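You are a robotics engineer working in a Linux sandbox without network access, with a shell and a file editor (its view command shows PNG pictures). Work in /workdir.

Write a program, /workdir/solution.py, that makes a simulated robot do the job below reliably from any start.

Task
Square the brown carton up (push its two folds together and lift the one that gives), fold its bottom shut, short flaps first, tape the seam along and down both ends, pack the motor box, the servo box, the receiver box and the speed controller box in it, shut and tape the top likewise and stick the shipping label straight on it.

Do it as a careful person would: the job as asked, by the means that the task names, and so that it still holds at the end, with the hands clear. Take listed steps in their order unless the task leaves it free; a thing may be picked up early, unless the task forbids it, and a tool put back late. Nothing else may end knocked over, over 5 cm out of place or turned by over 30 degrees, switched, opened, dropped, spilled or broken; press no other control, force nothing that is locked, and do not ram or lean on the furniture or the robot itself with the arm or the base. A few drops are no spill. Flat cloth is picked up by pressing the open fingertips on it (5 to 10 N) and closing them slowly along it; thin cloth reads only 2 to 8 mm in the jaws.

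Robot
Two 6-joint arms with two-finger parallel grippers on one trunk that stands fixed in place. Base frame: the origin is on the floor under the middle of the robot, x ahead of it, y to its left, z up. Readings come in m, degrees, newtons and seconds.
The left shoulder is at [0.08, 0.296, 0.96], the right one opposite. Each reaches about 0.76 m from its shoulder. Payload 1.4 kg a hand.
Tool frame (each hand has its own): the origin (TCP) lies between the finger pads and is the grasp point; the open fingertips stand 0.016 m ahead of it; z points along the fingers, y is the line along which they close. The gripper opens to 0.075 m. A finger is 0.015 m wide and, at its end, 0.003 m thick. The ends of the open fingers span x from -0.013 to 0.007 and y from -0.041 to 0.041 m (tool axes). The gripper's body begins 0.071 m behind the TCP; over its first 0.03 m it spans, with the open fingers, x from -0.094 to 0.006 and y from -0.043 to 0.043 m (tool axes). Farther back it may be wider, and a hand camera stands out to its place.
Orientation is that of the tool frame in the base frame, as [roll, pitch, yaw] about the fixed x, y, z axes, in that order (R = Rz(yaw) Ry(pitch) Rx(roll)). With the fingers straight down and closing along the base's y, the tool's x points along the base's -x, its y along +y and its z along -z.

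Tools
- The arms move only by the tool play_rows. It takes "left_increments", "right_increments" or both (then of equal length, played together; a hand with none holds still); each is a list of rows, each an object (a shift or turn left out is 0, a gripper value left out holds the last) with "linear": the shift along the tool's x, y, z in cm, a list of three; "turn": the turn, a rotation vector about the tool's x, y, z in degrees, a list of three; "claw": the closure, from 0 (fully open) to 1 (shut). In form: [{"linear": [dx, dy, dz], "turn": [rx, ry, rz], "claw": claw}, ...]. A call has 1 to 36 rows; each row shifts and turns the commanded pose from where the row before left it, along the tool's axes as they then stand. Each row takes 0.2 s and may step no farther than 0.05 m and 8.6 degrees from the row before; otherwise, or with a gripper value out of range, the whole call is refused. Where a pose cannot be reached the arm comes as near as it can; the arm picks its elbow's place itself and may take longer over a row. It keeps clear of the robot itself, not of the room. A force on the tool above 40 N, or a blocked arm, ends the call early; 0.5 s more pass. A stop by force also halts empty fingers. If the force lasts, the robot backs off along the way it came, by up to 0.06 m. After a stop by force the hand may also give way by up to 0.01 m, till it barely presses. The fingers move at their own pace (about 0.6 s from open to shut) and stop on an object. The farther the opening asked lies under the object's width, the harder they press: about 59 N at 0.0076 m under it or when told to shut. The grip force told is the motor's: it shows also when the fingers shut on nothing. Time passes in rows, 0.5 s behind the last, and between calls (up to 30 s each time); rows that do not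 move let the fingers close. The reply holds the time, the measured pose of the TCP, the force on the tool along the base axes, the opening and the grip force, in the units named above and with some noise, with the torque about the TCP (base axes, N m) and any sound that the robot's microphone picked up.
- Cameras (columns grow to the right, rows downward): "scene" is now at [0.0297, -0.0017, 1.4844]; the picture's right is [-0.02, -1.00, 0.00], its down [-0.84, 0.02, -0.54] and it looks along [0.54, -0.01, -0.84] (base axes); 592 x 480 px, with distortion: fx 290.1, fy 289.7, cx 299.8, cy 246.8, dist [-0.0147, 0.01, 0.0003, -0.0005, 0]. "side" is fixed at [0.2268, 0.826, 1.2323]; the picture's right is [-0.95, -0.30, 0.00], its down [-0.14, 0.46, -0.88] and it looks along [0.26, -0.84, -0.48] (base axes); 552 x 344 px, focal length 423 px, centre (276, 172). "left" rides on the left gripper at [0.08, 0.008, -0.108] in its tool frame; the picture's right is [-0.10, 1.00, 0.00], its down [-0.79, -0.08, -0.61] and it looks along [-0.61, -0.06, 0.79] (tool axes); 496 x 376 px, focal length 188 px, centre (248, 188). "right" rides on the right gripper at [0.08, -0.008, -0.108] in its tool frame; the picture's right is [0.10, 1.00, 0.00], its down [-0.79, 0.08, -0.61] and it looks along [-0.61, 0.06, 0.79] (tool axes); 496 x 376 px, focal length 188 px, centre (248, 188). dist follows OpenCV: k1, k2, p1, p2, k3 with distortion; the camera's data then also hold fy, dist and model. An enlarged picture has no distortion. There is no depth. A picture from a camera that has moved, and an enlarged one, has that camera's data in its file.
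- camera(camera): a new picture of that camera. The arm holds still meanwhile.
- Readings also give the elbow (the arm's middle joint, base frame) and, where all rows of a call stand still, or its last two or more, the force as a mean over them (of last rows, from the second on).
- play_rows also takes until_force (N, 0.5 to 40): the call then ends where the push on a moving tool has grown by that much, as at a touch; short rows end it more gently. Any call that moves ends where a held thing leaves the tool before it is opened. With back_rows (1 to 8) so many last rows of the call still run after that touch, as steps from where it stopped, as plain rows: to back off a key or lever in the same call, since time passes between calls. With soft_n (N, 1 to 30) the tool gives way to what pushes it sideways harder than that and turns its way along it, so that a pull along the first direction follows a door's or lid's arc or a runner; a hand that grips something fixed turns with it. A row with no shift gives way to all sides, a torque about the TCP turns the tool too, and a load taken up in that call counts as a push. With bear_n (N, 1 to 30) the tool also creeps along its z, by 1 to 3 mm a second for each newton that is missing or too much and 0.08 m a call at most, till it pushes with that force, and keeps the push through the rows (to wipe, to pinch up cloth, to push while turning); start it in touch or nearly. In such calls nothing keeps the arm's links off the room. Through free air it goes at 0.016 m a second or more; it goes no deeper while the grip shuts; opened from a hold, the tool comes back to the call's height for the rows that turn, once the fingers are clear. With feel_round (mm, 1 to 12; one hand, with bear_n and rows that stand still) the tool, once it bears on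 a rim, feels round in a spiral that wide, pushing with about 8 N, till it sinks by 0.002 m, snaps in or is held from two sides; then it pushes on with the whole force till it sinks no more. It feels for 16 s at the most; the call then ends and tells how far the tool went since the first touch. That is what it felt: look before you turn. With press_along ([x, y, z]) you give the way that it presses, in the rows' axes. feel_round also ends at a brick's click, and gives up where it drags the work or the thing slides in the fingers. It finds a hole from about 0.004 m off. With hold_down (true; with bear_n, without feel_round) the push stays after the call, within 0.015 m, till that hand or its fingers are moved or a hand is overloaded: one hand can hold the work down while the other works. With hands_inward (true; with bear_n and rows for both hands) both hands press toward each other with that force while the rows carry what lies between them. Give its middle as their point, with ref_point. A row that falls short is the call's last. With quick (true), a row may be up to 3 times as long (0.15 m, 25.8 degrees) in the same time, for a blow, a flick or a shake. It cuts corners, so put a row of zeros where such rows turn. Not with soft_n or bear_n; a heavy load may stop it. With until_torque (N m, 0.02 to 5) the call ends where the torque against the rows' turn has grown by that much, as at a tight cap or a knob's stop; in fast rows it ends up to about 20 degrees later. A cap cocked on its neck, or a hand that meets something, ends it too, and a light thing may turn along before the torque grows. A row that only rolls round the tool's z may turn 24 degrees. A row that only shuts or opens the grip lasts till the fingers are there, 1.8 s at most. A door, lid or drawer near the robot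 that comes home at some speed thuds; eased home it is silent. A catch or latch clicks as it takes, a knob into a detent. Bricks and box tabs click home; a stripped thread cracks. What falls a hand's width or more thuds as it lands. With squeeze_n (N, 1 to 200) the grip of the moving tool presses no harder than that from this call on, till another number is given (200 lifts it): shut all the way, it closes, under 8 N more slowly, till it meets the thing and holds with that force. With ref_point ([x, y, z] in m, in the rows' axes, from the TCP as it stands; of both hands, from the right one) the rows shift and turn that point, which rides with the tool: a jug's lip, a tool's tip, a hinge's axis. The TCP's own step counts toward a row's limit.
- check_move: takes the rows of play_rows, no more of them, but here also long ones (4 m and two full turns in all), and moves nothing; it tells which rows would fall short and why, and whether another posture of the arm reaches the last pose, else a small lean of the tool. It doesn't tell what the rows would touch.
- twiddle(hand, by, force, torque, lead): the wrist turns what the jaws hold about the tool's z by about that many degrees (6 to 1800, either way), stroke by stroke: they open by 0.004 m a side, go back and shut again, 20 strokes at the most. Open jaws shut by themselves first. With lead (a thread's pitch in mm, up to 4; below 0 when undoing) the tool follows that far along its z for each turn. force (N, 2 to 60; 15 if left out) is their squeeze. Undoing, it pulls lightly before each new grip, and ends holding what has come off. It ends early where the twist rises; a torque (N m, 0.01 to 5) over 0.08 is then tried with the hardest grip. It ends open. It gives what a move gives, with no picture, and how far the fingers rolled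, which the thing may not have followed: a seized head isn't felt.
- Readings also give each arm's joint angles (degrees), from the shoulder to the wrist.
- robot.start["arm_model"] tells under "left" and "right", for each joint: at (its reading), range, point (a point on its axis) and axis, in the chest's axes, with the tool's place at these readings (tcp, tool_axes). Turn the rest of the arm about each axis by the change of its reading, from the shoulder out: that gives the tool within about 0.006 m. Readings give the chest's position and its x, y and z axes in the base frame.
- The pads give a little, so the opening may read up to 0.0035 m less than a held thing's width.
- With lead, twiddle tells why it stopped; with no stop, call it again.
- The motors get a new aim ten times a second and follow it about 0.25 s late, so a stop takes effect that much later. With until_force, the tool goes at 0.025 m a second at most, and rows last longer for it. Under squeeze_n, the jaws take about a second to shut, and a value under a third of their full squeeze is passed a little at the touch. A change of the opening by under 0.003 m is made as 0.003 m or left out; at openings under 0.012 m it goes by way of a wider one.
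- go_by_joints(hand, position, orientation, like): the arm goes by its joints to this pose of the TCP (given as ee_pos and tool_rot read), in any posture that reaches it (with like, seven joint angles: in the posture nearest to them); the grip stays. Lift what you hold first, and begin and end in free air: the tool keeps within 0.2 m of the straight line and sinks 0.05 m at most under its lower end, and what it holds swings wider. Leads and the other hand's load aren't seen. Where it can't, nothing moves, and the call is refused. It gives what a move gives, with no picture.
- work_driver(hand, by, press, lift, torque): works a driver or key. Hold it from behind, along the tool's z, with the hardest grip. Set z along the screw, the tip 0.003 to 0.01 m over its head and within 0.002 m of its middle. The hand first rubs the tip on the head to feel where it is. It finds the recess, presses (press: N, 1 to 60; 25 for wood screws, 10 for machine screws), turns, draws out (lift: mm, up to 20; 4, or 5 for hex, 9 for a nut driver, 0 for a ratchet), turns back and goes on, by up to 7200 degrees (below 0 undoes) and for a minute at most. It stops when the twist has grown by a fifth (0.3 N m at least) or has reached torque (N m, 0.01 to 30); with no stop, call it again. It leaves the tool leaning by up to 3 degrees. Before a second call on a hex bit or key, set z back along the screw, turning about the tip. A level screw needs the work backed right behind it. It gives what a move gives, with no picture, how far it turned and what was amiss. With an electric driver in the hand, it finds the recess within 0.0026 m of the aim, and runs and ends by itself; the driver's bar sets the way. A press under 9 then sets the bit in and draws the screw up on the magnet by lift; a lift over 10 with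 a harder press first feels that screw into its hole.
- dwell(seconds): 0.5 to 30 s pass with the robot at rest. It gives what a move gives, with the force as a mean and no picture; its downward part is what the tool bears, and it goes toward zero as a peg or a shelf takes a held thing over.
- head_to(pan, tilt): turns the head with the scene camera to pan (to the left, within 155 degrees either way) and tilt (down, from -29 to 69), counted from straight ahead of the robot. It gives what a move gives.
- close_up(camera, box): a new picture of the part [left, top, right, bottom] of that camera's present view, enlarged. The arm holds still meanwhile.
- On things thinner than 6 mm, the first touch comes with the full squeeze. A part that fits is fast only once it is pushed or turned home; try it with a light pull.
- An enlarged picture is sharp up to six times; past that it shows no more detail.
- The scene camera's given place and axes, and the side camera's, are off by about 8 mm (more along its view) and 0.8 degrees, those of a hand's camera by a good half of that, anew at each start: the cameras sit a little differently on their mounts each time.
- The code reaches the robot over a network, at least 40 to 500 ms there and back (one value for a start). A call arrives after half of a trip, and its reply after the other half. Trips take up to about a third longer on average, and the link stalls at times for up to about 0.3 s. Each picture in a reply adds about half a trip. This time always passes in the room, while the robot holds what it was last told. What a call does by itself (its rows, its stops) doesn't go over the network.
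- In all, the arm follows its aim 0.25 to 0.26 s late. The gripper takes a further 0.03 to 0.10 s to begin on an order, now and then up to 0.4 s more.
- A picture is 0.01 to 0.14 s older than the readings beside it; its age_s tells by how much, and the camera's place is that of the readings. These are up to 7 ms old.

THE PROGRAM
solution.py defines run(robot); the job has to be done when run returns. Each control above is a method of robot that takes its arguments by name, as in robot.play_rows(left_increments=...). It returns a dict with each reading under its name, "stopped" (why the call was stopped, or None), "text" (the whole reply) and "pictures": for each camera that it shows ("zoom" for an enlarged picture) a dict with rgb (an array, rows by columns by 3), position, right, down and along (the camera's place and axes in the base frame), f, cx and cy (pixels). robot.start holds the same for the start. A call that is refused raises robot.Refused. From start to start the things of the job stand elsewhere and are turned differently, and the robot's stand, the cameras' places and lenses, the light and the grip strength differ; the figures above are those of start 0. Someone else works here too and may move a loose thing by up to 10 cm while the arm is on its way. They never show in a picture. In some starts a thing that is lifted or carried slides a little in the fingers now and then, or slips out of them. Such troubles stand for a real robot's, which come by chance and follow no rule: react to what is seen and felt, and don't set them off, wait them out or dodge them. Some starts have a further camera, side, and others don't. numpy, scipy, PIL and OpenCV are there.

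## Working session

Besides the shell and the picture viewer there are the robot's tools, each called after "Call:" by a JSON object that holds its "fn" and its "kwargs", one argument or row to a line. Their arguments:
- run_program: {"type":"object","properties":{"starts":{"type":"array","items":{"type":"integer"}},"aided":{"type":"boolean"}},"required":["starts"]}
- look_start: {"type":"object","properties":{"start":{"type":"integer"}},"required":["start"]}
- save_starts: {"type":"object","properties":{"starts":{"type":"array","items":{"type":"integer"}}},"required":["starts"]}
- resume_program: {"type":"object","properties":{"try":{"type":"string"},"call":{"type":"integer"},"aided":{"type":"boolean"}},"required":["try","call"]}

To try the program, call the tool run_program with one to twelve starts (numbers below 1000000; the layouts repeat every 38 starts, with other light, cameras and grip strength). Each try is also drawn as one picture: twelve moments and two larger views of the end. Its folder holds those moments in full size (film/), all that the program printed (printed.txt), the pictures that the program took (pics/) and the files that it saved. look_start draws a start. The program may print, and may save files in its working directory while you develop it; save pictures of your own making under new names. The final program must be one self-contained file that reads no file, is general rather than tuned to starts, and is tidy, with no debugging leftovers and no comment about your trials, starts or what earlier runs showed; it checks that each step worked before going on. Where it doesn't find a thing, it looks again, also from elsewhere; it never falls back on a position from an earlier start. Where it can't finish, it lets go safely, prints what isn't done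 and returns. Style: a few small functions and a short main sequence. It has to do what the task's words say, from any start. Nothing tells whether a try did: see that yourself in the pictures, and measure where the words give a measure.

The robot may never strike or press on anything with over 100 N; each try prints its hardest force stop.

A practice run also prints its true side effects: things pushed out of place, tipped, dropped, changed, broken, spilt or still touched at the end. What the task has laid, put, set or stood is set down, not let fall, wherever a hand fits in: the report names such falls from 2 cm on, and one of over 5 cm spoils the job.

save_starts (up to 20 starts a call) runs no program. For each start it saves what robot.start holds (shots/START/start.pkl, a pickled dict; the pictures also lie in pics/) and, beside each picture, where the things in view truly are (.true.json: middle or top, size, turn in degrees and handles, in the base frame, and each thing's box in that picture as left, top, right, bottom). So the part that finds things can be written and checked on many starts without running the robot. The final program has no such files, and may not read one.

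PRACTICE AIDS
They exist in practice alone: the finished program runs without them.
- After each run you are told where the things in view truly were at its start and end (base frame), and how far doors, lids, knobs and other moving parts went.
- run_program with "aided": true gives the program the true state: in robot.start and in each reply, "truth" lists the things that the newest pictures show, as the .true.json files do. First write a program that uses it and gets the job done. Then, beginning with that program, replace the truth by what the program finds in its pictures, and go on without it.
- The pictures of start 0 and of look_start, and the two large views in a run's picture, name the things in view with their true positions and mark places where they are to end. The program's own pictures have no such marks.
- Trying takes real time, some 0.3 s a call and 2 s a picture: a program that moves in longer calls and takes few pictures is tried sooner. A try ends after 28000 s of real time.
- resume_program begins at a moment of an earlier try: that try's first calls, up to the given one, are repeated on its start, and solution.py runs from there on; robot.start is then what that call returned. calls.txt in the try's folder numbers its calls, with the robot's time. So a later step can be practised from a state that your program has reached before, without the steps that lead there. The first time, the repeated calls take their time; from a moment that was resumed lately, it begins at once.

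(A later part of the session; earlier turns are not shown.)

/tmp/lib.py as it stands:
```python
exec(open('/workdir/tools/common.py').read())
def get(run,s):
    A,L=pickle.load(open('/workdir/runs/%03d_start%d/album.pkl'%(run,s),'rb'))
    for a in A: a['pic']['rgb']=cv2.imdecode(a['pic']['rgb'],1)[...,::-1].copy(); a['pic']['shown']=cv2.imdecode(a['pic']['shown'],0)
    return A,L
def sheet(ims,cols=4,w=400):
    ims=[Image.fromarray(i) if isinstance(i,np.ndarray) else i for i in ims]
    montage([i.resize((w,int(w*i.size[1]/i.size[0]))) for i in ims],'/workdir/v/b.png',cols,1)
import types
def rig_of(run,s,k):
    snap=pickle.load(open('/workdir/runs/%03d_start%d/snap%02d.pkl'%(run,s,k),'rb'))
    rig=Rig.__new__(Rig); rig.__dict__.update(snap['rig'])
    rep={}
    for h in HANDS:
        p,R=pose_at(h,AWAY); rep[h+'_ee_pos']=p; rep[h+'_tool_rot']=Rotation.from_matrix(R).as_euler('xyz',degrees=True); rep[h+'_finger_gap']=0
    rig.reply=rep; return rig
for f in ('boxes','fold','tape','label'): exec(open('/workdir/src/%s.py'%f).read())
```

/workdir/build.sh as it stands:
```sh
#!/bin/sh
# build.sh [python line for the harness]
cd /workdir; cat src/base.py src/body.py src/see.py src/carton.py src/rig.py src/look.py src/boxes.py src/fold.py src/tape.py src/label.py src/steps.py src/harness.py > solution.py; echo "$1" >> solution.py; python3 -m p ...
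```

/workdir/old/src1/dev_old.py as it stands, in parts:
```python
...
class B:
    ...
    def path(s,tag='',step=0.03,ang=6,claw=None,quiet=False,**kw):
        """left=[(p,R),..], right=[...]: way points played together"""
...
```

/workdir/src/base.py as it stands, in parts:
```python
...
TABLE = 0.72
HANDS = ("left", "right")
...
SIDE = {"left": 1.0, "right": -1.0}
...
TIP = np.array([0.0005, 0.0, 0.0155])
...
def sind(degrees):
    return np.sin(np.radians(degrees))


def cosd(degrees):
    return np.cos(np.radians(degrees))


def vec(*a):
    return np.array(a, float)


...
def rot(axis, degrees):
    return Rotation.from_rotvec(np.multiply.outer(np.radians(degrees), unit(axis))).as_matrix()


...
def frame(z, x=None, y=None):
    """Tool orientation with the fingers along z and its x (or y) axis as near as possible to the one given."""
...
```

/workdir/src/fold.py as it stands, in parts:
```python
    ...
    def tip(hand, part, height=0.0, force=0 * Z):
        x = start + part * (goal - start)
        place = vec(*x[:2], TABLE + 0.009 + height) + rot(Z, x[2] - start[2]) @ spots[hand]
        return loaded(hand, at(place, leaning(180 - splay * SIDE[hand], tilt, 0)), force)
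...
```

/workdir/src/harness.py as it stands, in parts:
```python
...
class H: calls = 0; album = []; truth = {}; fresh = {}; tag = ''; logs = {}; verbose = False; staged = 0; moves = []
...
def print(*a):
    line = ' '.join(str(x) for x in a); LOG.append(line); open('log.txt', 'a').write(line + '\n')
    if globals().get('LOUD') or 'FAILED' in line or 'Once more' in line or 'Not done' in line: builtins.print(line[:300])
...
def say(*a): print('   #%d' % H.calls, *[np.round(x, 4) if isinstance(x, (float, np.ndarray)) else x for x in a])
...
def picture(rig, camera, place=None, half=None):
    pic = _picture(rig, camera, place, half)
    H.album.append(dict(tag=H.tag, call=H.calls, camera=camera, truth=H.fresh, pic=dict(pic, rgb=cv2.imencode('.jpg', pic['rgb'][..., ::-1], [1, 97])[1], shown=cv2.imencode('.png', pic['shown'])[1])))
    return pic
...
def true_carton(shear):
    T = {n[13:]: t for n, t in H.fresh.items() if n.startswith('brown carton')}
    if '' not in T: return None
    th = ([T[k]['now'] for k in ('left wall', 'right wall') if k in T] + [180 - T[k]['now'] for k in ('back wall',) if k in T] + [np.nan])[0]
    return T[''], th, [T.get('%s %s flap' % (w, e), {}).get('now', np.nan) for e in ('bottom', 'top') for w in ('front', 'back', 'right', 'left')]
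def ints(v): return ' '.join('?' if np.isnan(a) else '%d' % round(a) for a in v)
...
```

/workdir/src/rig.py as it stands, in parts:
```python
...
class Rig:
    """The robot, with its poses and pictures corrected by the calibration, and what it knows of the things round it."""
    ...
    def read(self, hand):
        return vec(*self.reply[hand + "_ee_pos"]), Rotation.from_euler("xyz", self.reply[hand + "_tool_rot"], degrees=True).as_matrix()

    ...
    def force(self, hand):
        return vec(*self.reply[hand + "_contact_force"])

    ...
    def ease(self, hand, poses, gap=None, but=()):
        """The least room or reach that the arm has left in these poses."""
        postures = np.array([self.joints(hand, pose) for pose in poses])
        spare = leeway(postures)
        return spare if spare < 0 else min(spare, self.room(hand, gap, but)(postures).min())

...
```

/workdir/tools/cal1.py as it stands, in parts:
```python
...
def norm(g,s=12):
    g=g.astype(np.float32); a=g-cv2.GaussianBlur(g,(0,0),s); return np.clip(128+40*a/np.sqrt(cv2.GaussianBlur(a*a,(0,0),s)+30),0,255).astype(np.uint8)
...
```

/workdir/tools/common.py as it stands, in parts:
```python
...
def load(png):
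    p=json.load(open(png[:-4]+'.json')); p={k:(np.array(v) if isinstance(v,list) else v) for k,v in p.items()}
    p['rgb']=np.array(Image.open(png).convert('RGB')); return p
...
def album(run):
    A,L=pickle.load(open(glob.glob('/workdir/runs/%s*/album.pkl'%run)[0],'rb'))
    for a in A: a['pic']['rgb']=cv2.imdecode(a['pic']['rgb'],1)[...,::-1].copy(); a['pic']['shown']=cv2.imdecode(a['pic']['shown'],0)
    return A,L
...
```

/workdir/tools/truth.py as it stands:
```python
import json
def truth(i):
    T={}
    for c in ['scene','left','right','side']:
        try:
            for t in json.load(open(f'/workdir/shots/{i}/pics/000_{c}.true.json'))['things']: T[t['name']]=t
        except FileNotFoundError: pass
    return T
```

View /workdir/runs/120_start12/film.png

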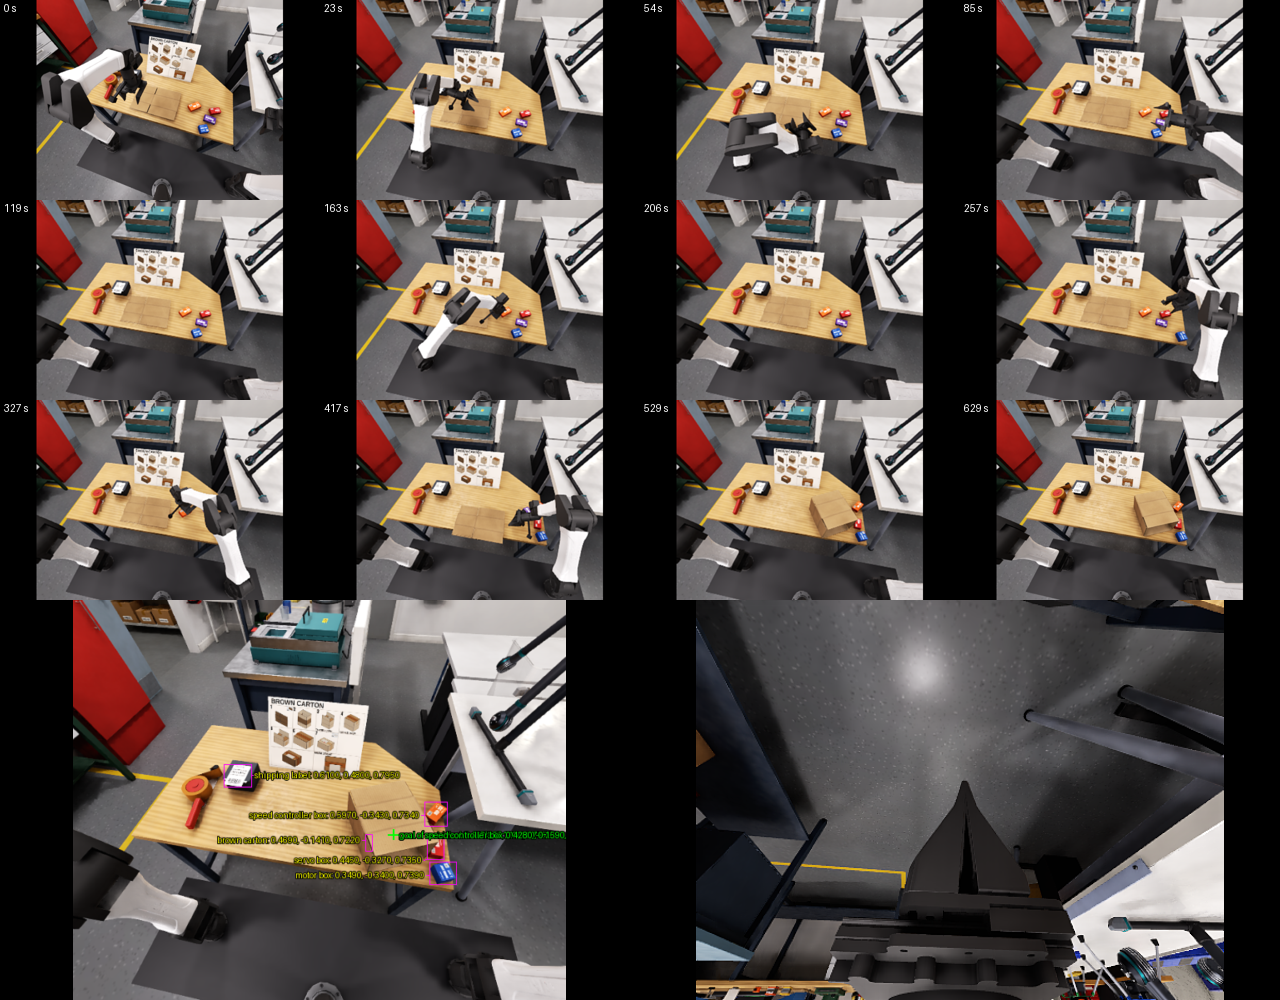

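```bash
cd /workdir; cat > exp/film.py <<'EOF'
_mv = Rig.move
def filmed(rig, ways, **k):
    n = max(map(len, ways.values())); ok = True
    cuts = list(range(n)) if len(ways) == 2 else list(range(0, n, 4))
    for a, b in zip(cuts, cuts[1:] + [n]):
        ok = _mv(rig, {h: [w[min(i, len(w) - 1)] for i in range(a, b)] for h, w in ways.items()}, **k)
        if H.tag == FILM and (len(ways) == 2 or H.calls > globals().get('FROM', 0)):
            rig.picture("scene", vec(0.4, 0.08, 0.8), 0.33)
            t = true_carton(90)
            say(*[x for h in ways for x in (h[0], ints(1000 * rig.tip(h) - (0, 0, 720)), 'F', ints(rig.force(h)))], t and (ints(1000 * vec(*t[0]['centre'])), round(t[0]['yaw']), t[1], ints(t[2])))
        if not ok: break
    return ok
Rig.move = filmed
EOF
./build.sh "$(cat exp/film.py)
RESUME=(120,12,4); LAST=5; FILM='stand_up'; FROM=265; LOUD=1
def expt(rig):
    H.tag='stand_up'; find_carton(rig); tip_over(rig, rolling_place(rig)); park(rig)
STEPS[4]=expt"
```

```text
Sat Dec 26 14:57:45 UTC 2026
```

Call:
{"fn": "resume_program", "kwargs": {
  "try": "120_start12",
  "call": 260,
  "aided": true
}}

```text
start 12: the program ran to its end; ended at 525 s after 60 calls; force stops 0; side effects: none; picture: runs/121_start12/film.png
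truly, at the start (base frame, m): brown carton middle [0.475, 0.285, 0.722], turned -90.0 degrees; motor box middle [0.344, -0.174, 0.739], turned -65.0 degrees; brown carton inside top [0.43, 0.285, 0.798], turned -90.0 degrees; servo box middle [0.511, -0.241, 0.735], turned 115.0 degrees; receiver box middle [0.432, -0.211, 0.732], turned -96.0 degrees; speed controller box middle [0.505, -0.089, 0.734], turned 131.0 degrees; shipping label middle [0.61, 0.48, 0.795], turned -90.0 degrees; brown carton left bottom flap middle [0.39, 0.315, 0.728], turned to 0.0 degrees (shut 90.0, open 0.0); brown carton front bottom flap middle [0.386, 0.285, 0.722], turned to 0.0 degrees (shut 90.0, open 0.0); hexacopter third motor middle [0.512, -0.619, 1.048], turned to -0.0 degrees (shut 0.0, open 360.0); brown carton back bottom flap middle [0.386, 0.135, 0.731], turned to 0.0 degrees (shut 90.0, open 0.0); brown carton left wall middle [0.475, 0.315, 0.728], turned to 2.0 degrees (shut 90.0, open 0.0); brown carton right bottom flap middle [0.39, 0.105, 0.724], turned to -0.0 degrees (shut 90.0, open 0.0); brown carton back wall middle [0.475, 0.135, 0.731], turned to 178.0 degrees (shut 90.0, open 0.0); brown carton right wall middle [0.475, 0.105, 0.724], turned to 2.0 degrees (shut 90.0, open 0.0); brown carton left top flap middle [0.56, 0.315, 0.728], turned to 0.0 degrees (shut 90.0, open 0.0)
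truly, at the end (base frame, m): brown carton middle [0.322, 0.02, 0.846], turned -87.0 degrees; motor box middle [0.349, -0.34, 0.739], turned 21.0 degrees; brown carton inside top [0.399, 0.024, 0.891], turned -87.0 degrees; servo box middle [0.444, -0.326, 0.735], turned 175.0 degrees; receiver box middle [0.533, -0.265, 0.732], turned -147.0 degrees; speed controller box middle [0.597, -0.343, 0.734], turned 144.0 degrees; shipping label middle [0.61, 0.48, 0.795], turned -90.0 degrees
truly, parts that move: brown carton left bottom flap turns from 90 (shut) to 0 (open) degrees: 0 at the start, 0 to 0 on the way, 0 at the end; brown carton front bottom flap turns from 90 (shut) to 0 (open) degrees: 0 at the start, 0 to 0.1 on the way, 0.1 at the end; hexacopter third motor turns from 0 (shut) to 360 (open) degrees: -0 at the start, -0 to -0 on the way, -0 at the end; brown carton back bottom flap turns from 90 (shut) to 0 (open) degrees: 0 at the start, 0 to 0 on the way, 0 at the end; brown carton left wall turns from 90 (shut) to 0 (open) degrees: 2 at the start, 2 to 135 on the way, 93.8 at the end; brown carton right bottom flap turns from 90 (shut) to 0 (open) degrees: -0 at the start, -0 to 0.1 on the way, 0.1 at the end; brown carton back wall turns from 90 (shut) to 0 (open) degrees: 178 at the start, 45 to 178 on the way, 86.2 at the end; brown carton right wall turns from 90 (shut) to 0 (open) degrees: 2 at the start, 2 to 135 on the way, 93.8 at the end
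 -5 0 0 ? flaps ? ? ? 0 ? ? ? ?
   #267 r 350 -5 113 F 1 1 1 ('385 143 722', -89, 92.5, '0 0 0 ? 0 0 0 ?')
   #269 l 233 517 209 F -2 -2 0 ('385 143 722', -89, 92.5, '0 0 0 ? 0 0 0 ?')
   #271 l 333 400 144 F 0 2 1 ('385 143 722', -89, 92.5, '0 0 0 0 ? 0 0 ?')
   #273 l 344 282 108 F 2 2 0 ('385 143 722', -89, 92.5, '0 0 0 0 ? ? 0 0')
   #276 l 346 266 93 F -2 0 2 r 349 15 97 F -2 -2 1 ('385 143 722', -89, 92.5, '0 0 0 0 ? ? 0 0')
   #278 l 345 252 93 F 2 2 -1 r 349 30 95 F -2 -2 2 ('385 143 722', -89, 90.3, '0 0 0 0 ? ? 0 0')
   #280 l 341 249 96 F 2 10 -1 r 354 34 103 F 3 -9 -2 ('385 140 725', -87, 91.9, '0 0 0 0 ? ? 0 0')
   #282 l 339 241 134 F -1 10 -2 r 353 26 141 F 0 -9 -4 ('360 129 757', -87, 92.3, '0 0 0 0 ? ? 0 0')
   #284 l 337 209 167 F 2 12 -2 r 350 -7 174 F 4 -9 0 ('328 92 790', -87, 92.7, '0 0 0 0 ? ? 0 0')
   #286 l 332 172 190 F 3 11 -2 r 345 -44 194 F 0 -9 -3 ('291 54 822', -86, 92.8, '0 0 0 0 ? ? 0 0')
   #288 l 330 138 198 F -1 9 -4 r 338 -78 205 F 6 -6 -1 ('272 18 840', -87, 92.8, '0 0 0 0 ? ? 0 0')
   #290 l 352 137 191 F -6 8 1 r 362 -79 194 F -6 -11 -1 ('289 16 836', -87, 94.0, '0 0 0 0 ? ? 0 0')
   #292 l 387 136 188 F -4 10 0 r 395 -80 188 F -4 -10 -1 ('310 17 845', -87, 93.9, '0 0 0 0 ? ? 0 0')
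   #294 l 419 135 178 F -8 10 -1 r 427 -79 179 F -5 -9 -1 ('332 16 852', -87, 93.5, '0 0 0 0 ? ? 0 0')
   #296 l 450 134 167 F -8 9 2 r 458 -81 170 F -5 -9 1 ('357 14 853', -86, 93.5, '0 0 0 0 ? ? 0 0')
   #298 l 452 133 166 F -6 8 2 r 462 -82 164 F -7 -10 1 ('360 14 851', -86, 93.1, '0 0 0 0 ? ? 0 0')
   #300 l 416 135 167 F 4 10 -2 r 424 -80 166 F 6 -8 -1 ('324 14 851', -86, 94.6, '0 0 0 0 ? ? 0 0')
   #302 l 419 141 163 F -3 0 0 r 422 -83 164 F 3 0 0 ('322 20 846', -87, 93.8, '0 0 0 0 ? ? 0 0')
   #304 l 419 166 171 F 4 0 -3 r 421 -107 173 F 1 2 -1 ('322 20 846', -87, 93.8, '0 0 0 0 ? ? 0 0')
   #306 l 420 335 192 F 1 1 -4 ('322 20 846', -87, 93.8, '0 0 0 0 1 0 0 ?')
   #308 l 333 476 217 F 0 -3 -3 ('322 20 846', -87, 93.8, '0 0 0 0 1 0 0 ?')
   #310 l 194 548 255 F 1 3 1 ('322 20 846', -87, 93.8, '0 0 0 0 1 0 0 ?')
   #312 l 83 549 286 F 1 4 2 ('322 20 846', -87, 93.8, '0 0 0 0 1 0 0 ?')
   #314 r 437 -296 195 F -4 2 -2 ('322 20 846', -87, 93.8, '0 0 0 ? 1 0 0 ?')
   #316 r 364 -455 222 F -2 3 -2 ('322 20 846', -87, 93.8, '? ? 0 ? ? ? 0 ?')
   #318 r 230 -543 250 F 3 -4 2 ('322 20 846', -87, nan, '? ? ? ? ? ? ? ?')
   #320 r 86 -545 283 F 0 -1 0 ('322 20 846', -87, nan, '? ? ? ? ? ? ? ?')
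== 5 stand_up done: call 320, clock 524, cpu 3
```

```bash
cd /workdir; ./build.sh "RESUME=(120,12,4); LAST=5; LOUD=1
def expt(rig):
    rig.picture('scene', vec(0.4, 0.08, 0.8), 0.25); rig.picture('left'); rig.picture('right'); t = true_carton(90)
    say(*[x for h in HANDS for x in (h[0], ints(1000 * rig.tip(h) - (0, 0, 720)), 'F', ints(rig.force(h)))], t and (ints(1000 * vec(*t[0]['centre'])), round(t[0]['yaw']), t[1], ints(t[2])))
STEPS[4]=expt"
```

```text
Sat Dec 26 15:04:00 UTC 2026
```

Call:
{"fn": "resume_program", "kwargs": {
  "try": "120_start12",
  "call": 266,
  "aided": true
}}

```text
start 12: the program ran to its end; ended at 497 s after 3 calls; force stops 0; side effects: spares carton back is still touched; spares carton left is still touched; picture: runs/122_start12/film.png
truly, at the start (base frame, m): brown carton middle [0.475, 0.285, 0.722], turned -90.0 degrees; motor box middle [0.344, -0.174, 0.739], turned -65.0 degrees; brown carton inside top [0.43, 0.285, 0.798], turned -90.0 degrees; servo box middle [0.511, -0.241, 0.735], turned 115.0 degrees; receiver box middle [0.432, -0.211, 0.732], turned -96.0 degrees; speed controller box middle [0.505, -0.089, 0.734], turned 131.0 degrees; shipping label middle [0.61, 0.48, 0.795], turned -90.0 degrees; brown carton left bottom flap middle [0.39, 0.315, 0.728], turned to 0.0 degrees (shut 90.0, open 0.0); brown carton front bottom flap middle [0.386, 0.285, 0.722], turned to 0.0 degrees (shut 90.0, open 0.0); hexacopter third motor middle [0.512, -0.619, 1.048], turned to -0.0 degrees (shut 0.0, open 360.0); brown carton back bottom flap middle [0.386, 0.135, 0.731], turned to 0.0 degrees (shut 90.0, open 0.0); brown carton left wall middle [0.475, 0.315, 0.728], turned to 2.0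 degrees (shut 90.0, open 0.0); brown carton right bottom flap middle [0.39, 0.105, 0.724], turned to -0.0 degrees (shut 90.0, open 0.0); brown carton back wall middle [0.475, 0.135, 0.731], turned to 178.0 degrees (shut 90.0, open 0.0); brown carton right wall middle [0.475, 0.105, 0.724], turned to 2.0 degrees (shut 90.0, open 0.0); brown carton left top flap middle [0.56, 0.315, 0.728], turned to 0.0 degrees (shut 90.0, open 0.0)
truly, at the end (base frame, m): brown carton middle [0.386, 0.101, 0.746], turned -86.0 degrees; motor box middle [0.349, -0.34, 0.739], turned 21.0 degrees; servo box middle [0.444, -0.326, 0.735], turned 175.0 degrees; receiver box middle [0.533, -0.265, 0.732], turned -147.0 degrees; speed controller box middle [0.597, -0.343, 0.734], turned 144.0 degrees; shipping label middle [0.61, 0.48, 0.795], turned -90.0 degrees; brown carton left wall middle [0.377, 0.224, 0.845], turned to 118.7 degrees (shut 90.0, open 0.0); brown carton left bottom flap middle [0.292, 0.218, 0.845], turned to 0.0 degrees (shut 90.0, open 0.0); brown carton right bottom flap middle [0.307, 0.011, 0.796], turned to 0.1 degrees (shut 90.0, open 0.0); brown carton right wall middle [0.392, 0.017, 0.796], turned to 118.7 degrees (shut 90.0, open 0.0); brown carton back bottom flap middle [0.294, 0.133, 0.895], turned to 0.0 degrees (shut 90.0, open 0.0); brown carton back wall middle [0.383, 0.14, 0.895], turned to 61.3 degrees (shut 90.0, open 0.0); brown carton left top flap middle [0.461, 0.23, 0.845], turned to -0.0 degrees (shut 90.0, open 0.0); brown carton right top flap middle [0.476, 0.023, 0.796], turned to 0.0 degrees (shut 90.0, open 0.0); brown carton front bottom flap middle [0.297, 0.095, 0.746], turned to 0.2 degrees (shut 90.0, open 0.0); brown carton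 back top flap middle [0.471, 0.146, 0.895], turned to 0.0 degrees (shut 90.0, open 0.0)
truly, parts that move: brown carton left bottom flap turns from 90 (shut) to 0 (open) degrees: 0 at the start, 0 to 0 on the way, 0 at the end; brown carton front bottom flap turns from 90 (shut) to 0 (open) degrees: 0 at the start, 0 to 0.2 on the way, 0.2 at the end; hexacopter third motor turns from 0 (shut) to 360 (open) degrees: -0 at the start, -0 to -0 on the way, -0 at the end; brown carton back bottom flap turns from 90 (shut) to 0 (open) degrees: 0 at the start, 0 to 0 on the way, 0 at the end; brown carton left wall turns from 90 (shut) to 0 (open) degrees: 2 at the start, 2 to 118.8 on the way, 118.7 at the end; brown carton right bottom flap turns from 90 (shut) to 0 (open) degrees: -0 at the start, -0 to 0.1 on the way, 0.1 at the end; brown carton back wall turns from 90 (shut) to 0 (open) degrees: 178 at the start, 61.2 to 178 on the way, 61.3 at the end; brown carton right wall turns from 90 (shut) to 0 (open) degrees: 2 at the start, 2 to 118.8 on the way, 118.7 at the end
   #263 l 338 229 147 F -1 1 -2 r 351 42 157 F 1 -1 -1 ('386 101 746', -86, 118.7, '0 0 0 0 ? 0 0 0')
FAILED in expt call 263 File "solution.py", line 2046, in run | AttributeError: type object 'H' has no attribute 'clock'
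```

```bash
cd /workdir; python3 -c "
exec(open('/tmp/lib.py').read())
A,L=get(122,12); sheet([a['pic']['rgb'] for a in A],3,520)"
```

```text
(no output)
```

View /workdir/v/b.png

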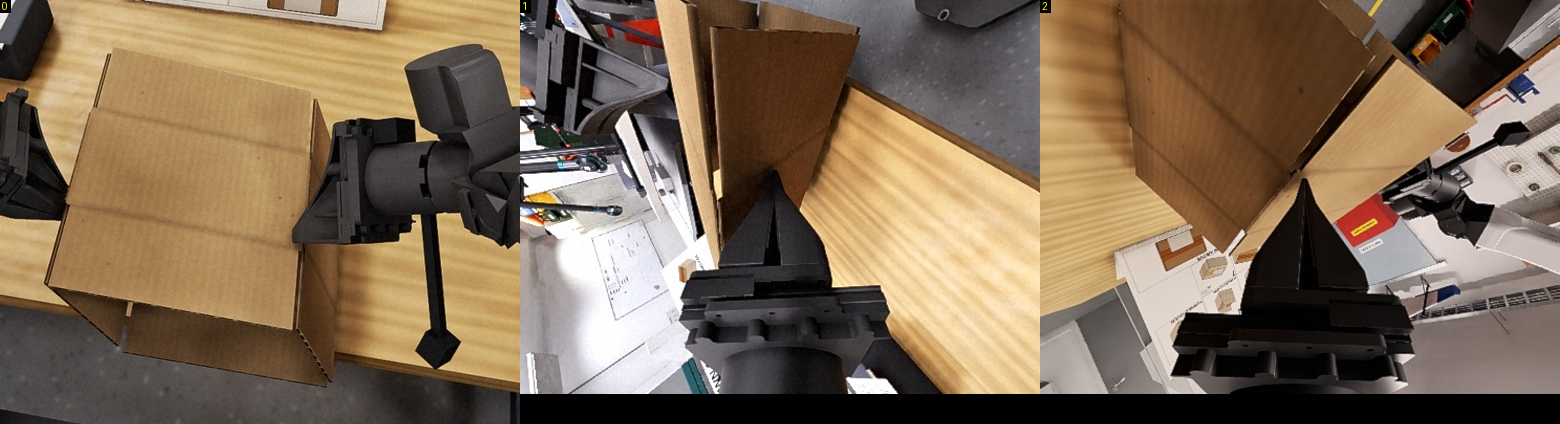

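```bash
cd /workdir; cat tools/mv.py; cat > /tmp/st.py <<'EOF'
exec(open('/workdir/tools/common.py').read())
import glob,os
for d in sorted(glob.glob('/workdir/runs/*_start*')):
    if int(os.path.basename(d)[:3])<85 or not os.path.exists(d+'/album.pkl'): continue
    try: A,L=pickle.load(open(d+'/album.pkl','rb'))
    except Exception as e: continue
    M=[m for m in L.get('moves',[]) if m[1] in('stand_up','expt') and len(m[2])==2]
    if not M: continue
    fits=[(a['call'],a['fit'][3],a['true'][1] if a.get('true') else None) for a in A if 'fit' in a and a.get('args',[0])[0]!=0.11]
    tip=lambda m,h: m[2][h][1][0]+m[2][h][1][1]@TIP
    c=M[0][0]
    b=[f for f in fits if f[0]<c][-1:]; a=[f for f in fits if f[0]>M[min(2,len(M)-1)][0]][:1]
    print(os.path.basename(d),c,'th',b and round(b[0][1]),'->',a and round(a[0][1]),' '.join('[d%d dz%d dx%d F%d %d]'%(1000*np.linalg.norm(tip(m,'left')-tip(m,'right')),round(1000*(tip(m,'right')-tip(m,'left'))[2]),round(1000*(tip(m,'right')-tip(m,'left'))[0]),m[2]['left'][2][1],m[2]['right'][2][1]) for m in M[:2]))
EOF
python3 /tmp/st.py
```

```text
import sys
exec(open('/workdir/tools/common.py').read())
A,L=album(sys.argv[1]); a,b=int(sys.argv[2]),int(sys.argv[3])
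I=lambda v:' '.join('%d'%round(x) for x in v)
for c,tag,d in L['moves']:
    if a<=c<=b: print(c,*['%s aim %s got %s F %s g%d |'%(h[0],I(1000*(w[0]+w[1]@TIP)),I(1000*(p[0]+p[1]@TIP-w[0]-w[1]@TIP)),I(F),g*1000) for h,(w,p,F,g) in d.items()])
090_start15 192 th 88 -> 86 [d216 dz1 dx-3 F11 -7] [d274 dz-1 dx-1 F0 0]
090_start22 181 th 88 -> 84 [d213 dz-1 dx6 F12 -12] [d274 dz-4 dx2 F-1 1]
090_start32 161 th 86 -> 86 [d214 dz2 dx12 F11 -12] [d276 dz1 dx0 F-1 0]
090_start9 261 th 92 -> 94 [d214 dz6 dx12 F9 -7] [d276 dz2 dx1 F0 0]
100_start0 238 th 86 -> 88 [d218 dz1 dx20 F6 -5] [d272 dz-1 dx3 F-1 0]
100_start1 302 th 92 -> 78 [d210 dz3 dx13 F3 0] [d277 dz-1 dx0 F-1 0]
100_start10 207 th 86 -> 88 [d218 dz0 dx9 F6 -3] [d277 dz-1 dx2 F-1 0]
100_start3 348 th 84 -> 92 [d219 dz3 dx2 F6 -4] [d277 dz1 dx1 F-1 1]
100_start32 167 th 94 -> 92 [d217 dz1 dx11 F4 -3] [d277 dz-2 dx-1 F0 1]
100_start4 248 th 86 -> 92 [d218 dz2 dx9 F6 -2] [d273 dz0 dx1 F-1 0]
109_start0 215 th 88 -> 90 [d216 dz3 dx20 F11 -7] [d216 dz2 dx23 F11 -9]
109_start1 234 th 92 -> 92 [d215 dz0 dx25 F6 -9] [d214 dz1 dx26 F7 -7]
109_start3 206 th 94 -> 90 [d216 dz1 dx-2 F10 -11] [d217 dz3 dx5 F9 -9]
109_start5 264 th 86 -> 82 [d218 dz3 dx9 F10 -9] [d217 dz5 dx11 F10 -9]
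110_start0 251 th 92 -> 88 [d216 dz1 dx20 F9 -7] [d215 dz1 dx24 F9 -7]
110_start13 184 th 86 -> 78 [d215 dz1 dx-10 F9 -11] [d215 dz2 dx-5 F10 -9]
110_start14 252 th 86 -> 72 [d216 dz1 dx14 F5 -12] [d191 dz4 dx14 F1 0]
110_start2 226 th 84 -> 92 [d216 dz-1 dx23 F9 -11] [d216 dz-1 dx24 F9 -8]
110_start6 230 th 92 -> 92 [d216 dz-1 dx11 F6 -10] [d216 dz1 dx13 F7 -9]
110_start7 208 th 92 -> 94 [d215 dz1 dx22 F9 -8] [d215 dz1 dx21 F6 -8]
116_start14 249 th [] -> [] [d215 dz3 dx16 F11 -7] [d203 dz2 dx17 F4 -5]
117_start14 251 th [] -> 90 [d217 dz2 dx9 F5 -5] [d205 dz1 dx9 F2 0]
118_start14 251 th [] -> 98 [d216 dz8 dx12 F6 -7] [d215 dz9 dx14 F10 -8]
119_start14 252 th 84 -> 56 [d217 dz1 dx9 F8 -9] [d194 dz10 dx14 F1 -1]
120_start10 206 th 92 -> 94 [d215 dz7 dx-8 F7 -7] [d215 dz8 dx-3 F9 -6]
120_start11 290 th 93 -> 92 [d214 dz2 dx31 F9 -7] [d214 dz4 dx38 F8 -5]
120_start12 265 th 93 -> 53 [d214 dz5 dx13 F8 -8] [d187 dz10 dx13 F0 0]
120_start13 185 th 93 -> 94 [d215 dz5 dx-4 F10 -11] [d215 dz6 dx-1 F9 -7]
120_start15 200 th 93 -> 92 [d217 dz4 dx3 F10 -6] [d216 dz7 dx7 F10 -8]
120_start8 206 th 85 -> 56 [d211 dz11 dx31 F7 -4] [d194 dz11 dx22 F2 0]
120_start9 307 th 92 -> 90 [d215 dz3 dx-15 F7 -7] [d215 dz4 dx-7 F8 -8]
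121_start12 275 th 93 -> [] [d250 dz4 dx3 F0 -2] [d222 dz2 dx4 F2 -2]
```

```bash
cd /workdir; cat tools/common.py; cat tools/dry.py; cat tools/dry_extra.py; cat > /tmp/reach.py <<'EOF'
exec(open('/tmp/lib.py').read())
rig=rig_of(120,12,4)
print(rig.things['card'], rig.edges)
for h in HANDS: rig.error[h]*=0
def way(hand,x,phi,a0,flip,goal=vec(0.405,0.03)):
    out=[]
    for t in np.r_[0,0,a0/2,np.linspace(a0,90,7)]:
        k=max(0,(t-a0)/(90-a0)); yaw=x[2]+(90-x[2])*k
        s=rot(Z,yaw)@X; n=np.cross(s,Z)
        P0=vec(*x[:2],TABLE)+0.126*np.cross(rot(Z,x[2])@X,Z); P=P0+(vec(goal[0]-0.0785,goal[1],TABLE+0.008)-P0)*k
        R=rot(s,t); Rt=rot(s,max(t,a0))
        p=P+R@(-0.234*n+0.155*Z)
        T=Rt@frame(cosd(phi)*n-sind(phi)*SIDE[hand]*s,x=flip*SIDE[hand]*s)
        out.append((p,T))
    out[0]=(out[0][0]-0.06*out[0][1][:,2],out[0][1])
    return out
rig.things={k:rig.things[k] for k in ('table',)}
for X0,Y0 in itertools.product((0.355,0.385,0.42),(-0.03,0.05,0.15)):
    res=[]
    for hand,phi,a0,flip in itertools.product(HANDS,(0,15,30,45),(15,25,35,45),(1,-1)):
        W=way(hand,vec(X0,Y0,90),phi,a0,flip)
        res.append((round(1000*rig.ease(hand,W,0.04)),hand,phi,a0,flip))
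    print(X0,Y0,[r for r in sorted(res)[::-1] if r[0]>0][:9])
EOF
python3 /tmp/reach.py
```

```text
import sys,pickle,json,glob
sys.path.insert(0,'/workdir/tools')
exec(open('/workdir/src/base.py').read()); exec(open('/workdir/src/see.py').read())
from PIL import Image,ImageDraw
from montage import montage
from truth import truth
np.set_printoptions(precision=4,suppress=True,linewidth=200)
def load(png):
    p=json.load(open(png[:-4]+'.json')); p={k:(np.array(v) if isinstance(v,list) else v) for k,v in p.items()}
    p['rgb']=np.array(Image.open(png).convert('RGB')); return p
def start(i): return pickle.load(open(f'/workdir/shots/{i}/start.pkl','rb'))
def ortho(pic,z=0.72,x0=0.1,x1=0.95,y0=-0.65,y1=0.8,res=0.003):
    xs=np.arange(x1,x0,-res); ys=np.arange(y1,y0,-res)
    G=np.stack(np.meshgrid(xs,ys,[z],indexing='ij'),-1).reshape(-1,3)
    uv=project(pic,G).reshape(len(xs),len(ys),2).astype(np.float32)-0.5
    return cv2.remap(pic['rgb'],uv[...,0],uv[...,1],cv2.INTER_CUBIC)
exec(open('/workdir/src/body.py').read())
def Rrpy(a): return Rotation.from_euler('xyz',a,degrees=True).as_matrix()
def draw_balls(im,pic,Bs,col=(0,255,0)):
    uv=project(pic,Bs[:,:3]); z=(Bs[:,:3]-pic['position'])@pic['along']
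    for (u,v),r,zz in zip(uv,Bs[:,3],z):
        if zz>0.03: cv2.circle(im,(int(u),int(v)),int(r*pic['f']/zz),col,1,cv2.LINE_AA)

exec(open('/workdir/src/rig.py').read())
exec(open('/workdir/src/carton.py').read())
def draw(E,panels,scale=1):
    im=cv2.resize(E.pic['rgb'],None,fx=scale,fy=scale); P,_=E.samples(panels,0.004)
    for u,v in project(E.pic,P)*scale: cv2.circle(im,(int(u),int(v)),1,(0,255,0),-1)
    return Image.fromarray(im)
exec(open('/workdir/src/look.py').read())
def album(run):
    A,L=pickle.load(open(glob.glob('/workdir/runs/%s*/album.pkl'%run)[0],'rb'))
    for a in A: a['pic']['rgb']=cv2.imdecode(a['pic']['rgb'],1)[...,::-1].copy(); a['pic']['shown']=cv2.imdecode(a['pic']['shown'],0)
    return A,L
def snap(run,k): return pickle.load(open(glob.glob('/workdir/runs/%s*/snap%02d.pkl'%(run,k))[0],'rb'))
np.set_printoptions(legacy='1.25')
import sys,time,traceback,glob,pickle,os
sys.path.insert(0,'/workdir/tools')
from truth import truth
exec(''.join(open('/workdir/src/%s.py'%n).read() for n in 'base body see carton rig look boxes fold tape label steps'.split() if os.path.exists('/workdir/src/%s.py'%n)).replace('> 0.203','> 0'))
np.set_printoptions(precision=3,suppress=True,linewidth=200,legacy='1.25')
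class Fake:
    Refused=RuntimeError
    def __init__(s):
        s.P={h:pose_at(h,AWAY) for h in HANDS}; s.g={h:OPEN for h in HANDS}; s.width=0; s.calls=0; s.worst={}; s.start=s.reply()
    def reply(s):
        r=dict(stopped=None,text='heard: rip',clock=0)
        for h in HANDS: r.update({h+'_ee_pos':s.P[h][0],h+'_tool_rot':Rotation.from_matrix(s.P[h][1]).as_euler('xyz',degrees=True),h+'_contact_force':[0,0,0],h+'_finger_gap':s.g[h]})
        return r
    def dwell(s,**k): return s.reply()
    def low(s,key,v):
        if v<s.worst.get(key,(9,))[0]: s.worst[key]=(v,[f.name for f in traceback.extract_stack() if f.filename=='<string>' and f.name not in ('<lambda>','must','move','persist','act','<module>')][-2:])
    def play_rows(s,left_increments=None,right_increments=None,**k):
        s.calls+=1; rig=s.rig; Q={}; n=len(left_increments or right_increments)
        for h,rows in (('left',left_increments),('right',right_increments)):
            Q[h]=[]
            for r in rows or [None]*n:
                if r:
                    p,R=s.P[h]; s.P[h]=p+R@vec(*r['linear'])/100,R@Rotation.from_rotvec(r['turn'],degrees=True).as_matrix()
                    if 'claw' in r: s.g[h]=max(OPEN*(1-r['claw']),s.width if h==s.hand else 0) if s.width else OPEN*(1-r['claw'])
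                Q[h].append(joints_for(h,*s.P[h]))
        s.width=0; B={h:arm_balls(h,np.array(Q[h]),s.g[h],rig.load[h]) for h in HANDS}
        for h,rows in (('left',left_increments),('right',right_increments)):
            if rows:
                s.low('joint'+h[0],margin(np.array(Q[h]))/1000)
                s.low('fixed',clearance(B[h],FIXED).min())
                for name,parts in rig.things.items():
                    if name not in ('table','carton',s.target): s.low(name,clearance(B[h],parts).min())
                nl=len(rig.load[h]); s.low('table',clearance(B[h][:,14:B[h].shape[1]-nl],[TABLE_BLOCK]).min())
        D=np.array([cdist(l[:,:3],r[:,:3])-l[:,3:]-r[:,3] for l,r in zip(B['left'],B['right'])]); s.low('arms',D.min())
        if VERB>1 and D.min()<LIM: print('  arms',s.calls,round(1000*D.min()),np.unravel_index(D.argmin(),D.shape),D.shape,'L' if left_increments else '','R' if right_increments else '')
        return s.reply()
def world(i):
    T=truth(i); robot=Fake(); rig=robot.rig=Rig(robot); robot.target=None
    pic=pickle.load(open(f'/workdir/shots/{i}/start.pkl','rb'))['pictures']['scene']; E=pickle.load(open('/workdir/v/lay.pkl','rb'))[i]
    rig.edges=E['edges']; rig.things['card']=[E['card']]; rig.things['bench']=side_bench(*rig.edges[:2])
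    for n in BOXES: note(rig,n,(vec(*E[n][0]),rot(Z,E[n][1]),vec(*BOXES[n][0])))
    note(rig,'label',(vec(*E['label'][0]),rot(Z,wrap(E['label'][1]+90,180))))
    G=rot(Z,E['gun'][1]); note(rig,'tape gun',(vec(*E['gun'][0])+G@vec(0.1415,-0.0505,0),G))
    c,y=E['carton']; note_carton(rig,np.r_[(vec(*c)+0.075*rot(Z,y)@X)[:2],y+180,2,np.zeros(8)],0)
    return rig
Rig.picture=lambda rig,*a: rig
def find(rig,name,pictures=None): return note(rig,name,rig.seen[name])
def fit_carton(rig,*a): return 1,rig.carton,rig.roll
def carton_edges(*a): pass
def spot_slide(*a): return 0.0
def spot_box(rig,name,floor): rig.robot.target=name; return rig.seen[name]
def spot_handle(rig,gun): rig.robot.target='tape gun'; return gun
_grip=Rig.grip
def grip(rig,hand,opening,**k):
    t=rig.robot.target
    if opening==0 and t: rig.robot.hand=hand; rig.robot.width={'tape gun':0.022,'label':0.0001}.get(t) or 2*rig.seen[t][2][1]
    return _grip(rig,hand,opening,**k)
Rig.grip=grip
def in_carton(rig,name): rig.travel('right',slot_way(rig,name)[0]); return name not in rig.things
def taped(rig): park(rig); return rig.carton[upper_flaps(rig,0)].min()>85 and far_end_picture(rig)
_roller_at=roller_at
def roller_at(rig,along,height,tilt,*f): return _roller_at(rig,along,height,tilt)
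_rp=roller_place
def roller_place(rig):
    w=rig.pose; rig.pose=rig.aim; r=_rp(rig); del rig.pose; return r
_shift=shift_box
def shift_box(rig,name,w):
    a=rig.seen[name][0]; r=_shift(rig,name,w); LOG.append(name[:3]+('%s>%s'%((a[:2]*100).round().astype(int),(r[0][:2]*100).round().astype(int)) if r else '!')); return r
if os.path.exists('/workdir/tools/dry_extra.py'): exec(open('/workdir/tools/dry_extra.py').read())
_order=Rig.order
def order(rig,hand,pose):
    try: return _order(rig,hand,pose)
    except Trouble: print('  reach',hand,rig.joints(hand,pose).round(),[f.name for f in traceback.extract_stack() if f.filename=='<string>'][-5:]); raise
Rig.order=order
def go(i,last=99):
    global LOG
    LOG=[]; rig=world(i); t0=time.time(); out=[]
    for step in [s for ss in JOB.values() for s in ss][1:last]:
        rig.robot.worst={}
        try: step(rig)
        except Exception as e:
            out.append('FAIL %s %r %s'%(step.__name__,e,[f.name for f in traceback.extract_tb(e.__traceback__)][-3:])); break
        finally: out+=['%s:%s %d(%s)'%(step.__name__[:9],k[:6],round(v*1000),'/'.join(w)) for k,(v,w) in rig.robot.worst.items() if v<LIM]
    print(i,'calls',rig.robot.calls,'cpu %d'%(time.time()-t0),*(LOG if VERB else [len(LOG)]),*out,flush=True); return rig
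LIM=float(os.environ.get('LIM',0.001)); VERB=int(os.environ.get('V',0))
if __name__=='__main__':
    import multiprocessing as mp
    def f(i): go(i,int(os.environ.get('LAST',99)))
    with mp.Pool(2) as P: P.map(f,[int(a) for a in sys.argv[1:]] or range(38),1)
def spot_label(rig,*a): rig.robot.target='feeder'; return rig.seen['label']
def label_skew(rig): park(rig); rig.k=getattr(rig,"k",0)+1; return 0 if rig.k>1 else None
_g2=Rig.grip
def grip(rig,hand,opening,**k):
    if rig.robot.target=='feeder': return _grip(rig,hand,opening,**k)
    return _g2(rig,hand,opening,**k)
Rig.grip=grip
def bare_seam(rig): return 12
[(array([0.821, 0.192, 0.84 ]), array([[ 0.8572,  0.    ,  0.515 ],
       [ 0.    ,  1.    ,  0.    ],
       [-0.515 ,  0.    ,  0.8572]]), array([0.012, 0.22 , 0.15 ]))] (0.30400000000000016, -0.37999999999999967, 0.8160000000000014)
0.355 -0.03 [(31, 'left', 45, 45, 1), (23, 'right', 45, 45, 1), (18, 'left', 45, 35, 1), (15, 'left', 30, 45, 1), (15, 'left', 30, 35, 1), (8, 'left', 30, 25, 1), (6, 'left', 45, 25, 1)]
0.355 0.05 [(30, 'right', 45, 45, 1), (18, 'right', 45, 35, 1), (15, 'left', 30, 45, 1), (15, 'left', 30, 35, 1), (14, 'left', 45, 45, 1), (8, 'left', 30, 25, 1), (6, 'right', 45, 25, 1)]
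0.355 0.15 [(30, 'right', 45, 45, 1), (18, 'right', 45, 35, 1), (7, 'left', 30, 45, 1), (6, 'right', 45, 25, 1)]
0.385 -0.03 [(48, 'left', 45, 45, 1), (35, 'left', 45, 35, 1), (30, 'right', 45, 45, 1), (19, 'left', 45, 25, 1), (15, 'left', 30, 45, 1), (15, 'left', 30, 35, 1), (15, 'left', 30, 25, 1), (2, 'left', 30, 15, 1), (1, 'right', 45, 35, 1)]
0.385 0.05 [(30, 'right', 45, 45, 1), (30, 'right', 45, 35, 1), (20, 'left', 45, 45, 1), (19, 'right', 45, 25, 1), (15, 'left', 30, 45, 1), (15, 'left', 30, 35, 1), (15, 'left', 30, 25, 1), (1, 'left', 30, 15, 1)]
0.385 0.15 [(30, 'right', 45, 45, 1), (30, 'right', 45, 35, 1), (19, 'right', 45, 25, 1), (15, 'left', 30, 45, 1), (5, 'left', 15, 45, -1), (3, 'left', 45, 45, -1), (2, 'right', 45, 15, 1)]
0.42 -0.03 [(48, 'left', 45, 45, 1), (48, 'left', 45, 35, 1), (34, 'left', 45, 25, 1), (30, 'right', 45, 45, 1), (16, 'left', 45, 35, -1), (15, 'left', 30, 45, 1), (15, 'left', 30, 35, 1), (15, 'left', 30, 25, 1), (13, 'right', 45, 35, 1)]
0.42 0.05 [(33, 'left', 45, 45, 1), (30, 'right', 45, 45, 1), (30, 'right', 45, 35, 1), (30, 'right', 45, 25, 1), (16, 'left', 45, 45, -1), (15, 'left', 30, 45, 1), (15, 'left', 30, 35, 1), (15, 'left', 30, 25, 1), (9, 'left', 30, 45, -1)]
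0.42 0.15 [(30, 'right', 45, 45, 1), (30, 'right', 45, 35, 1), (30, 'right', 45, 25, 1), (23, 'left', 45, 45, -1), (19, 'left', 30, 45, -1), (15, 'left', 30, 45, 1), (15, 'left', 15, 45, -1), (14, 'left', 45, 45, 1), (10, 'right', 45, 15, 1)]
```

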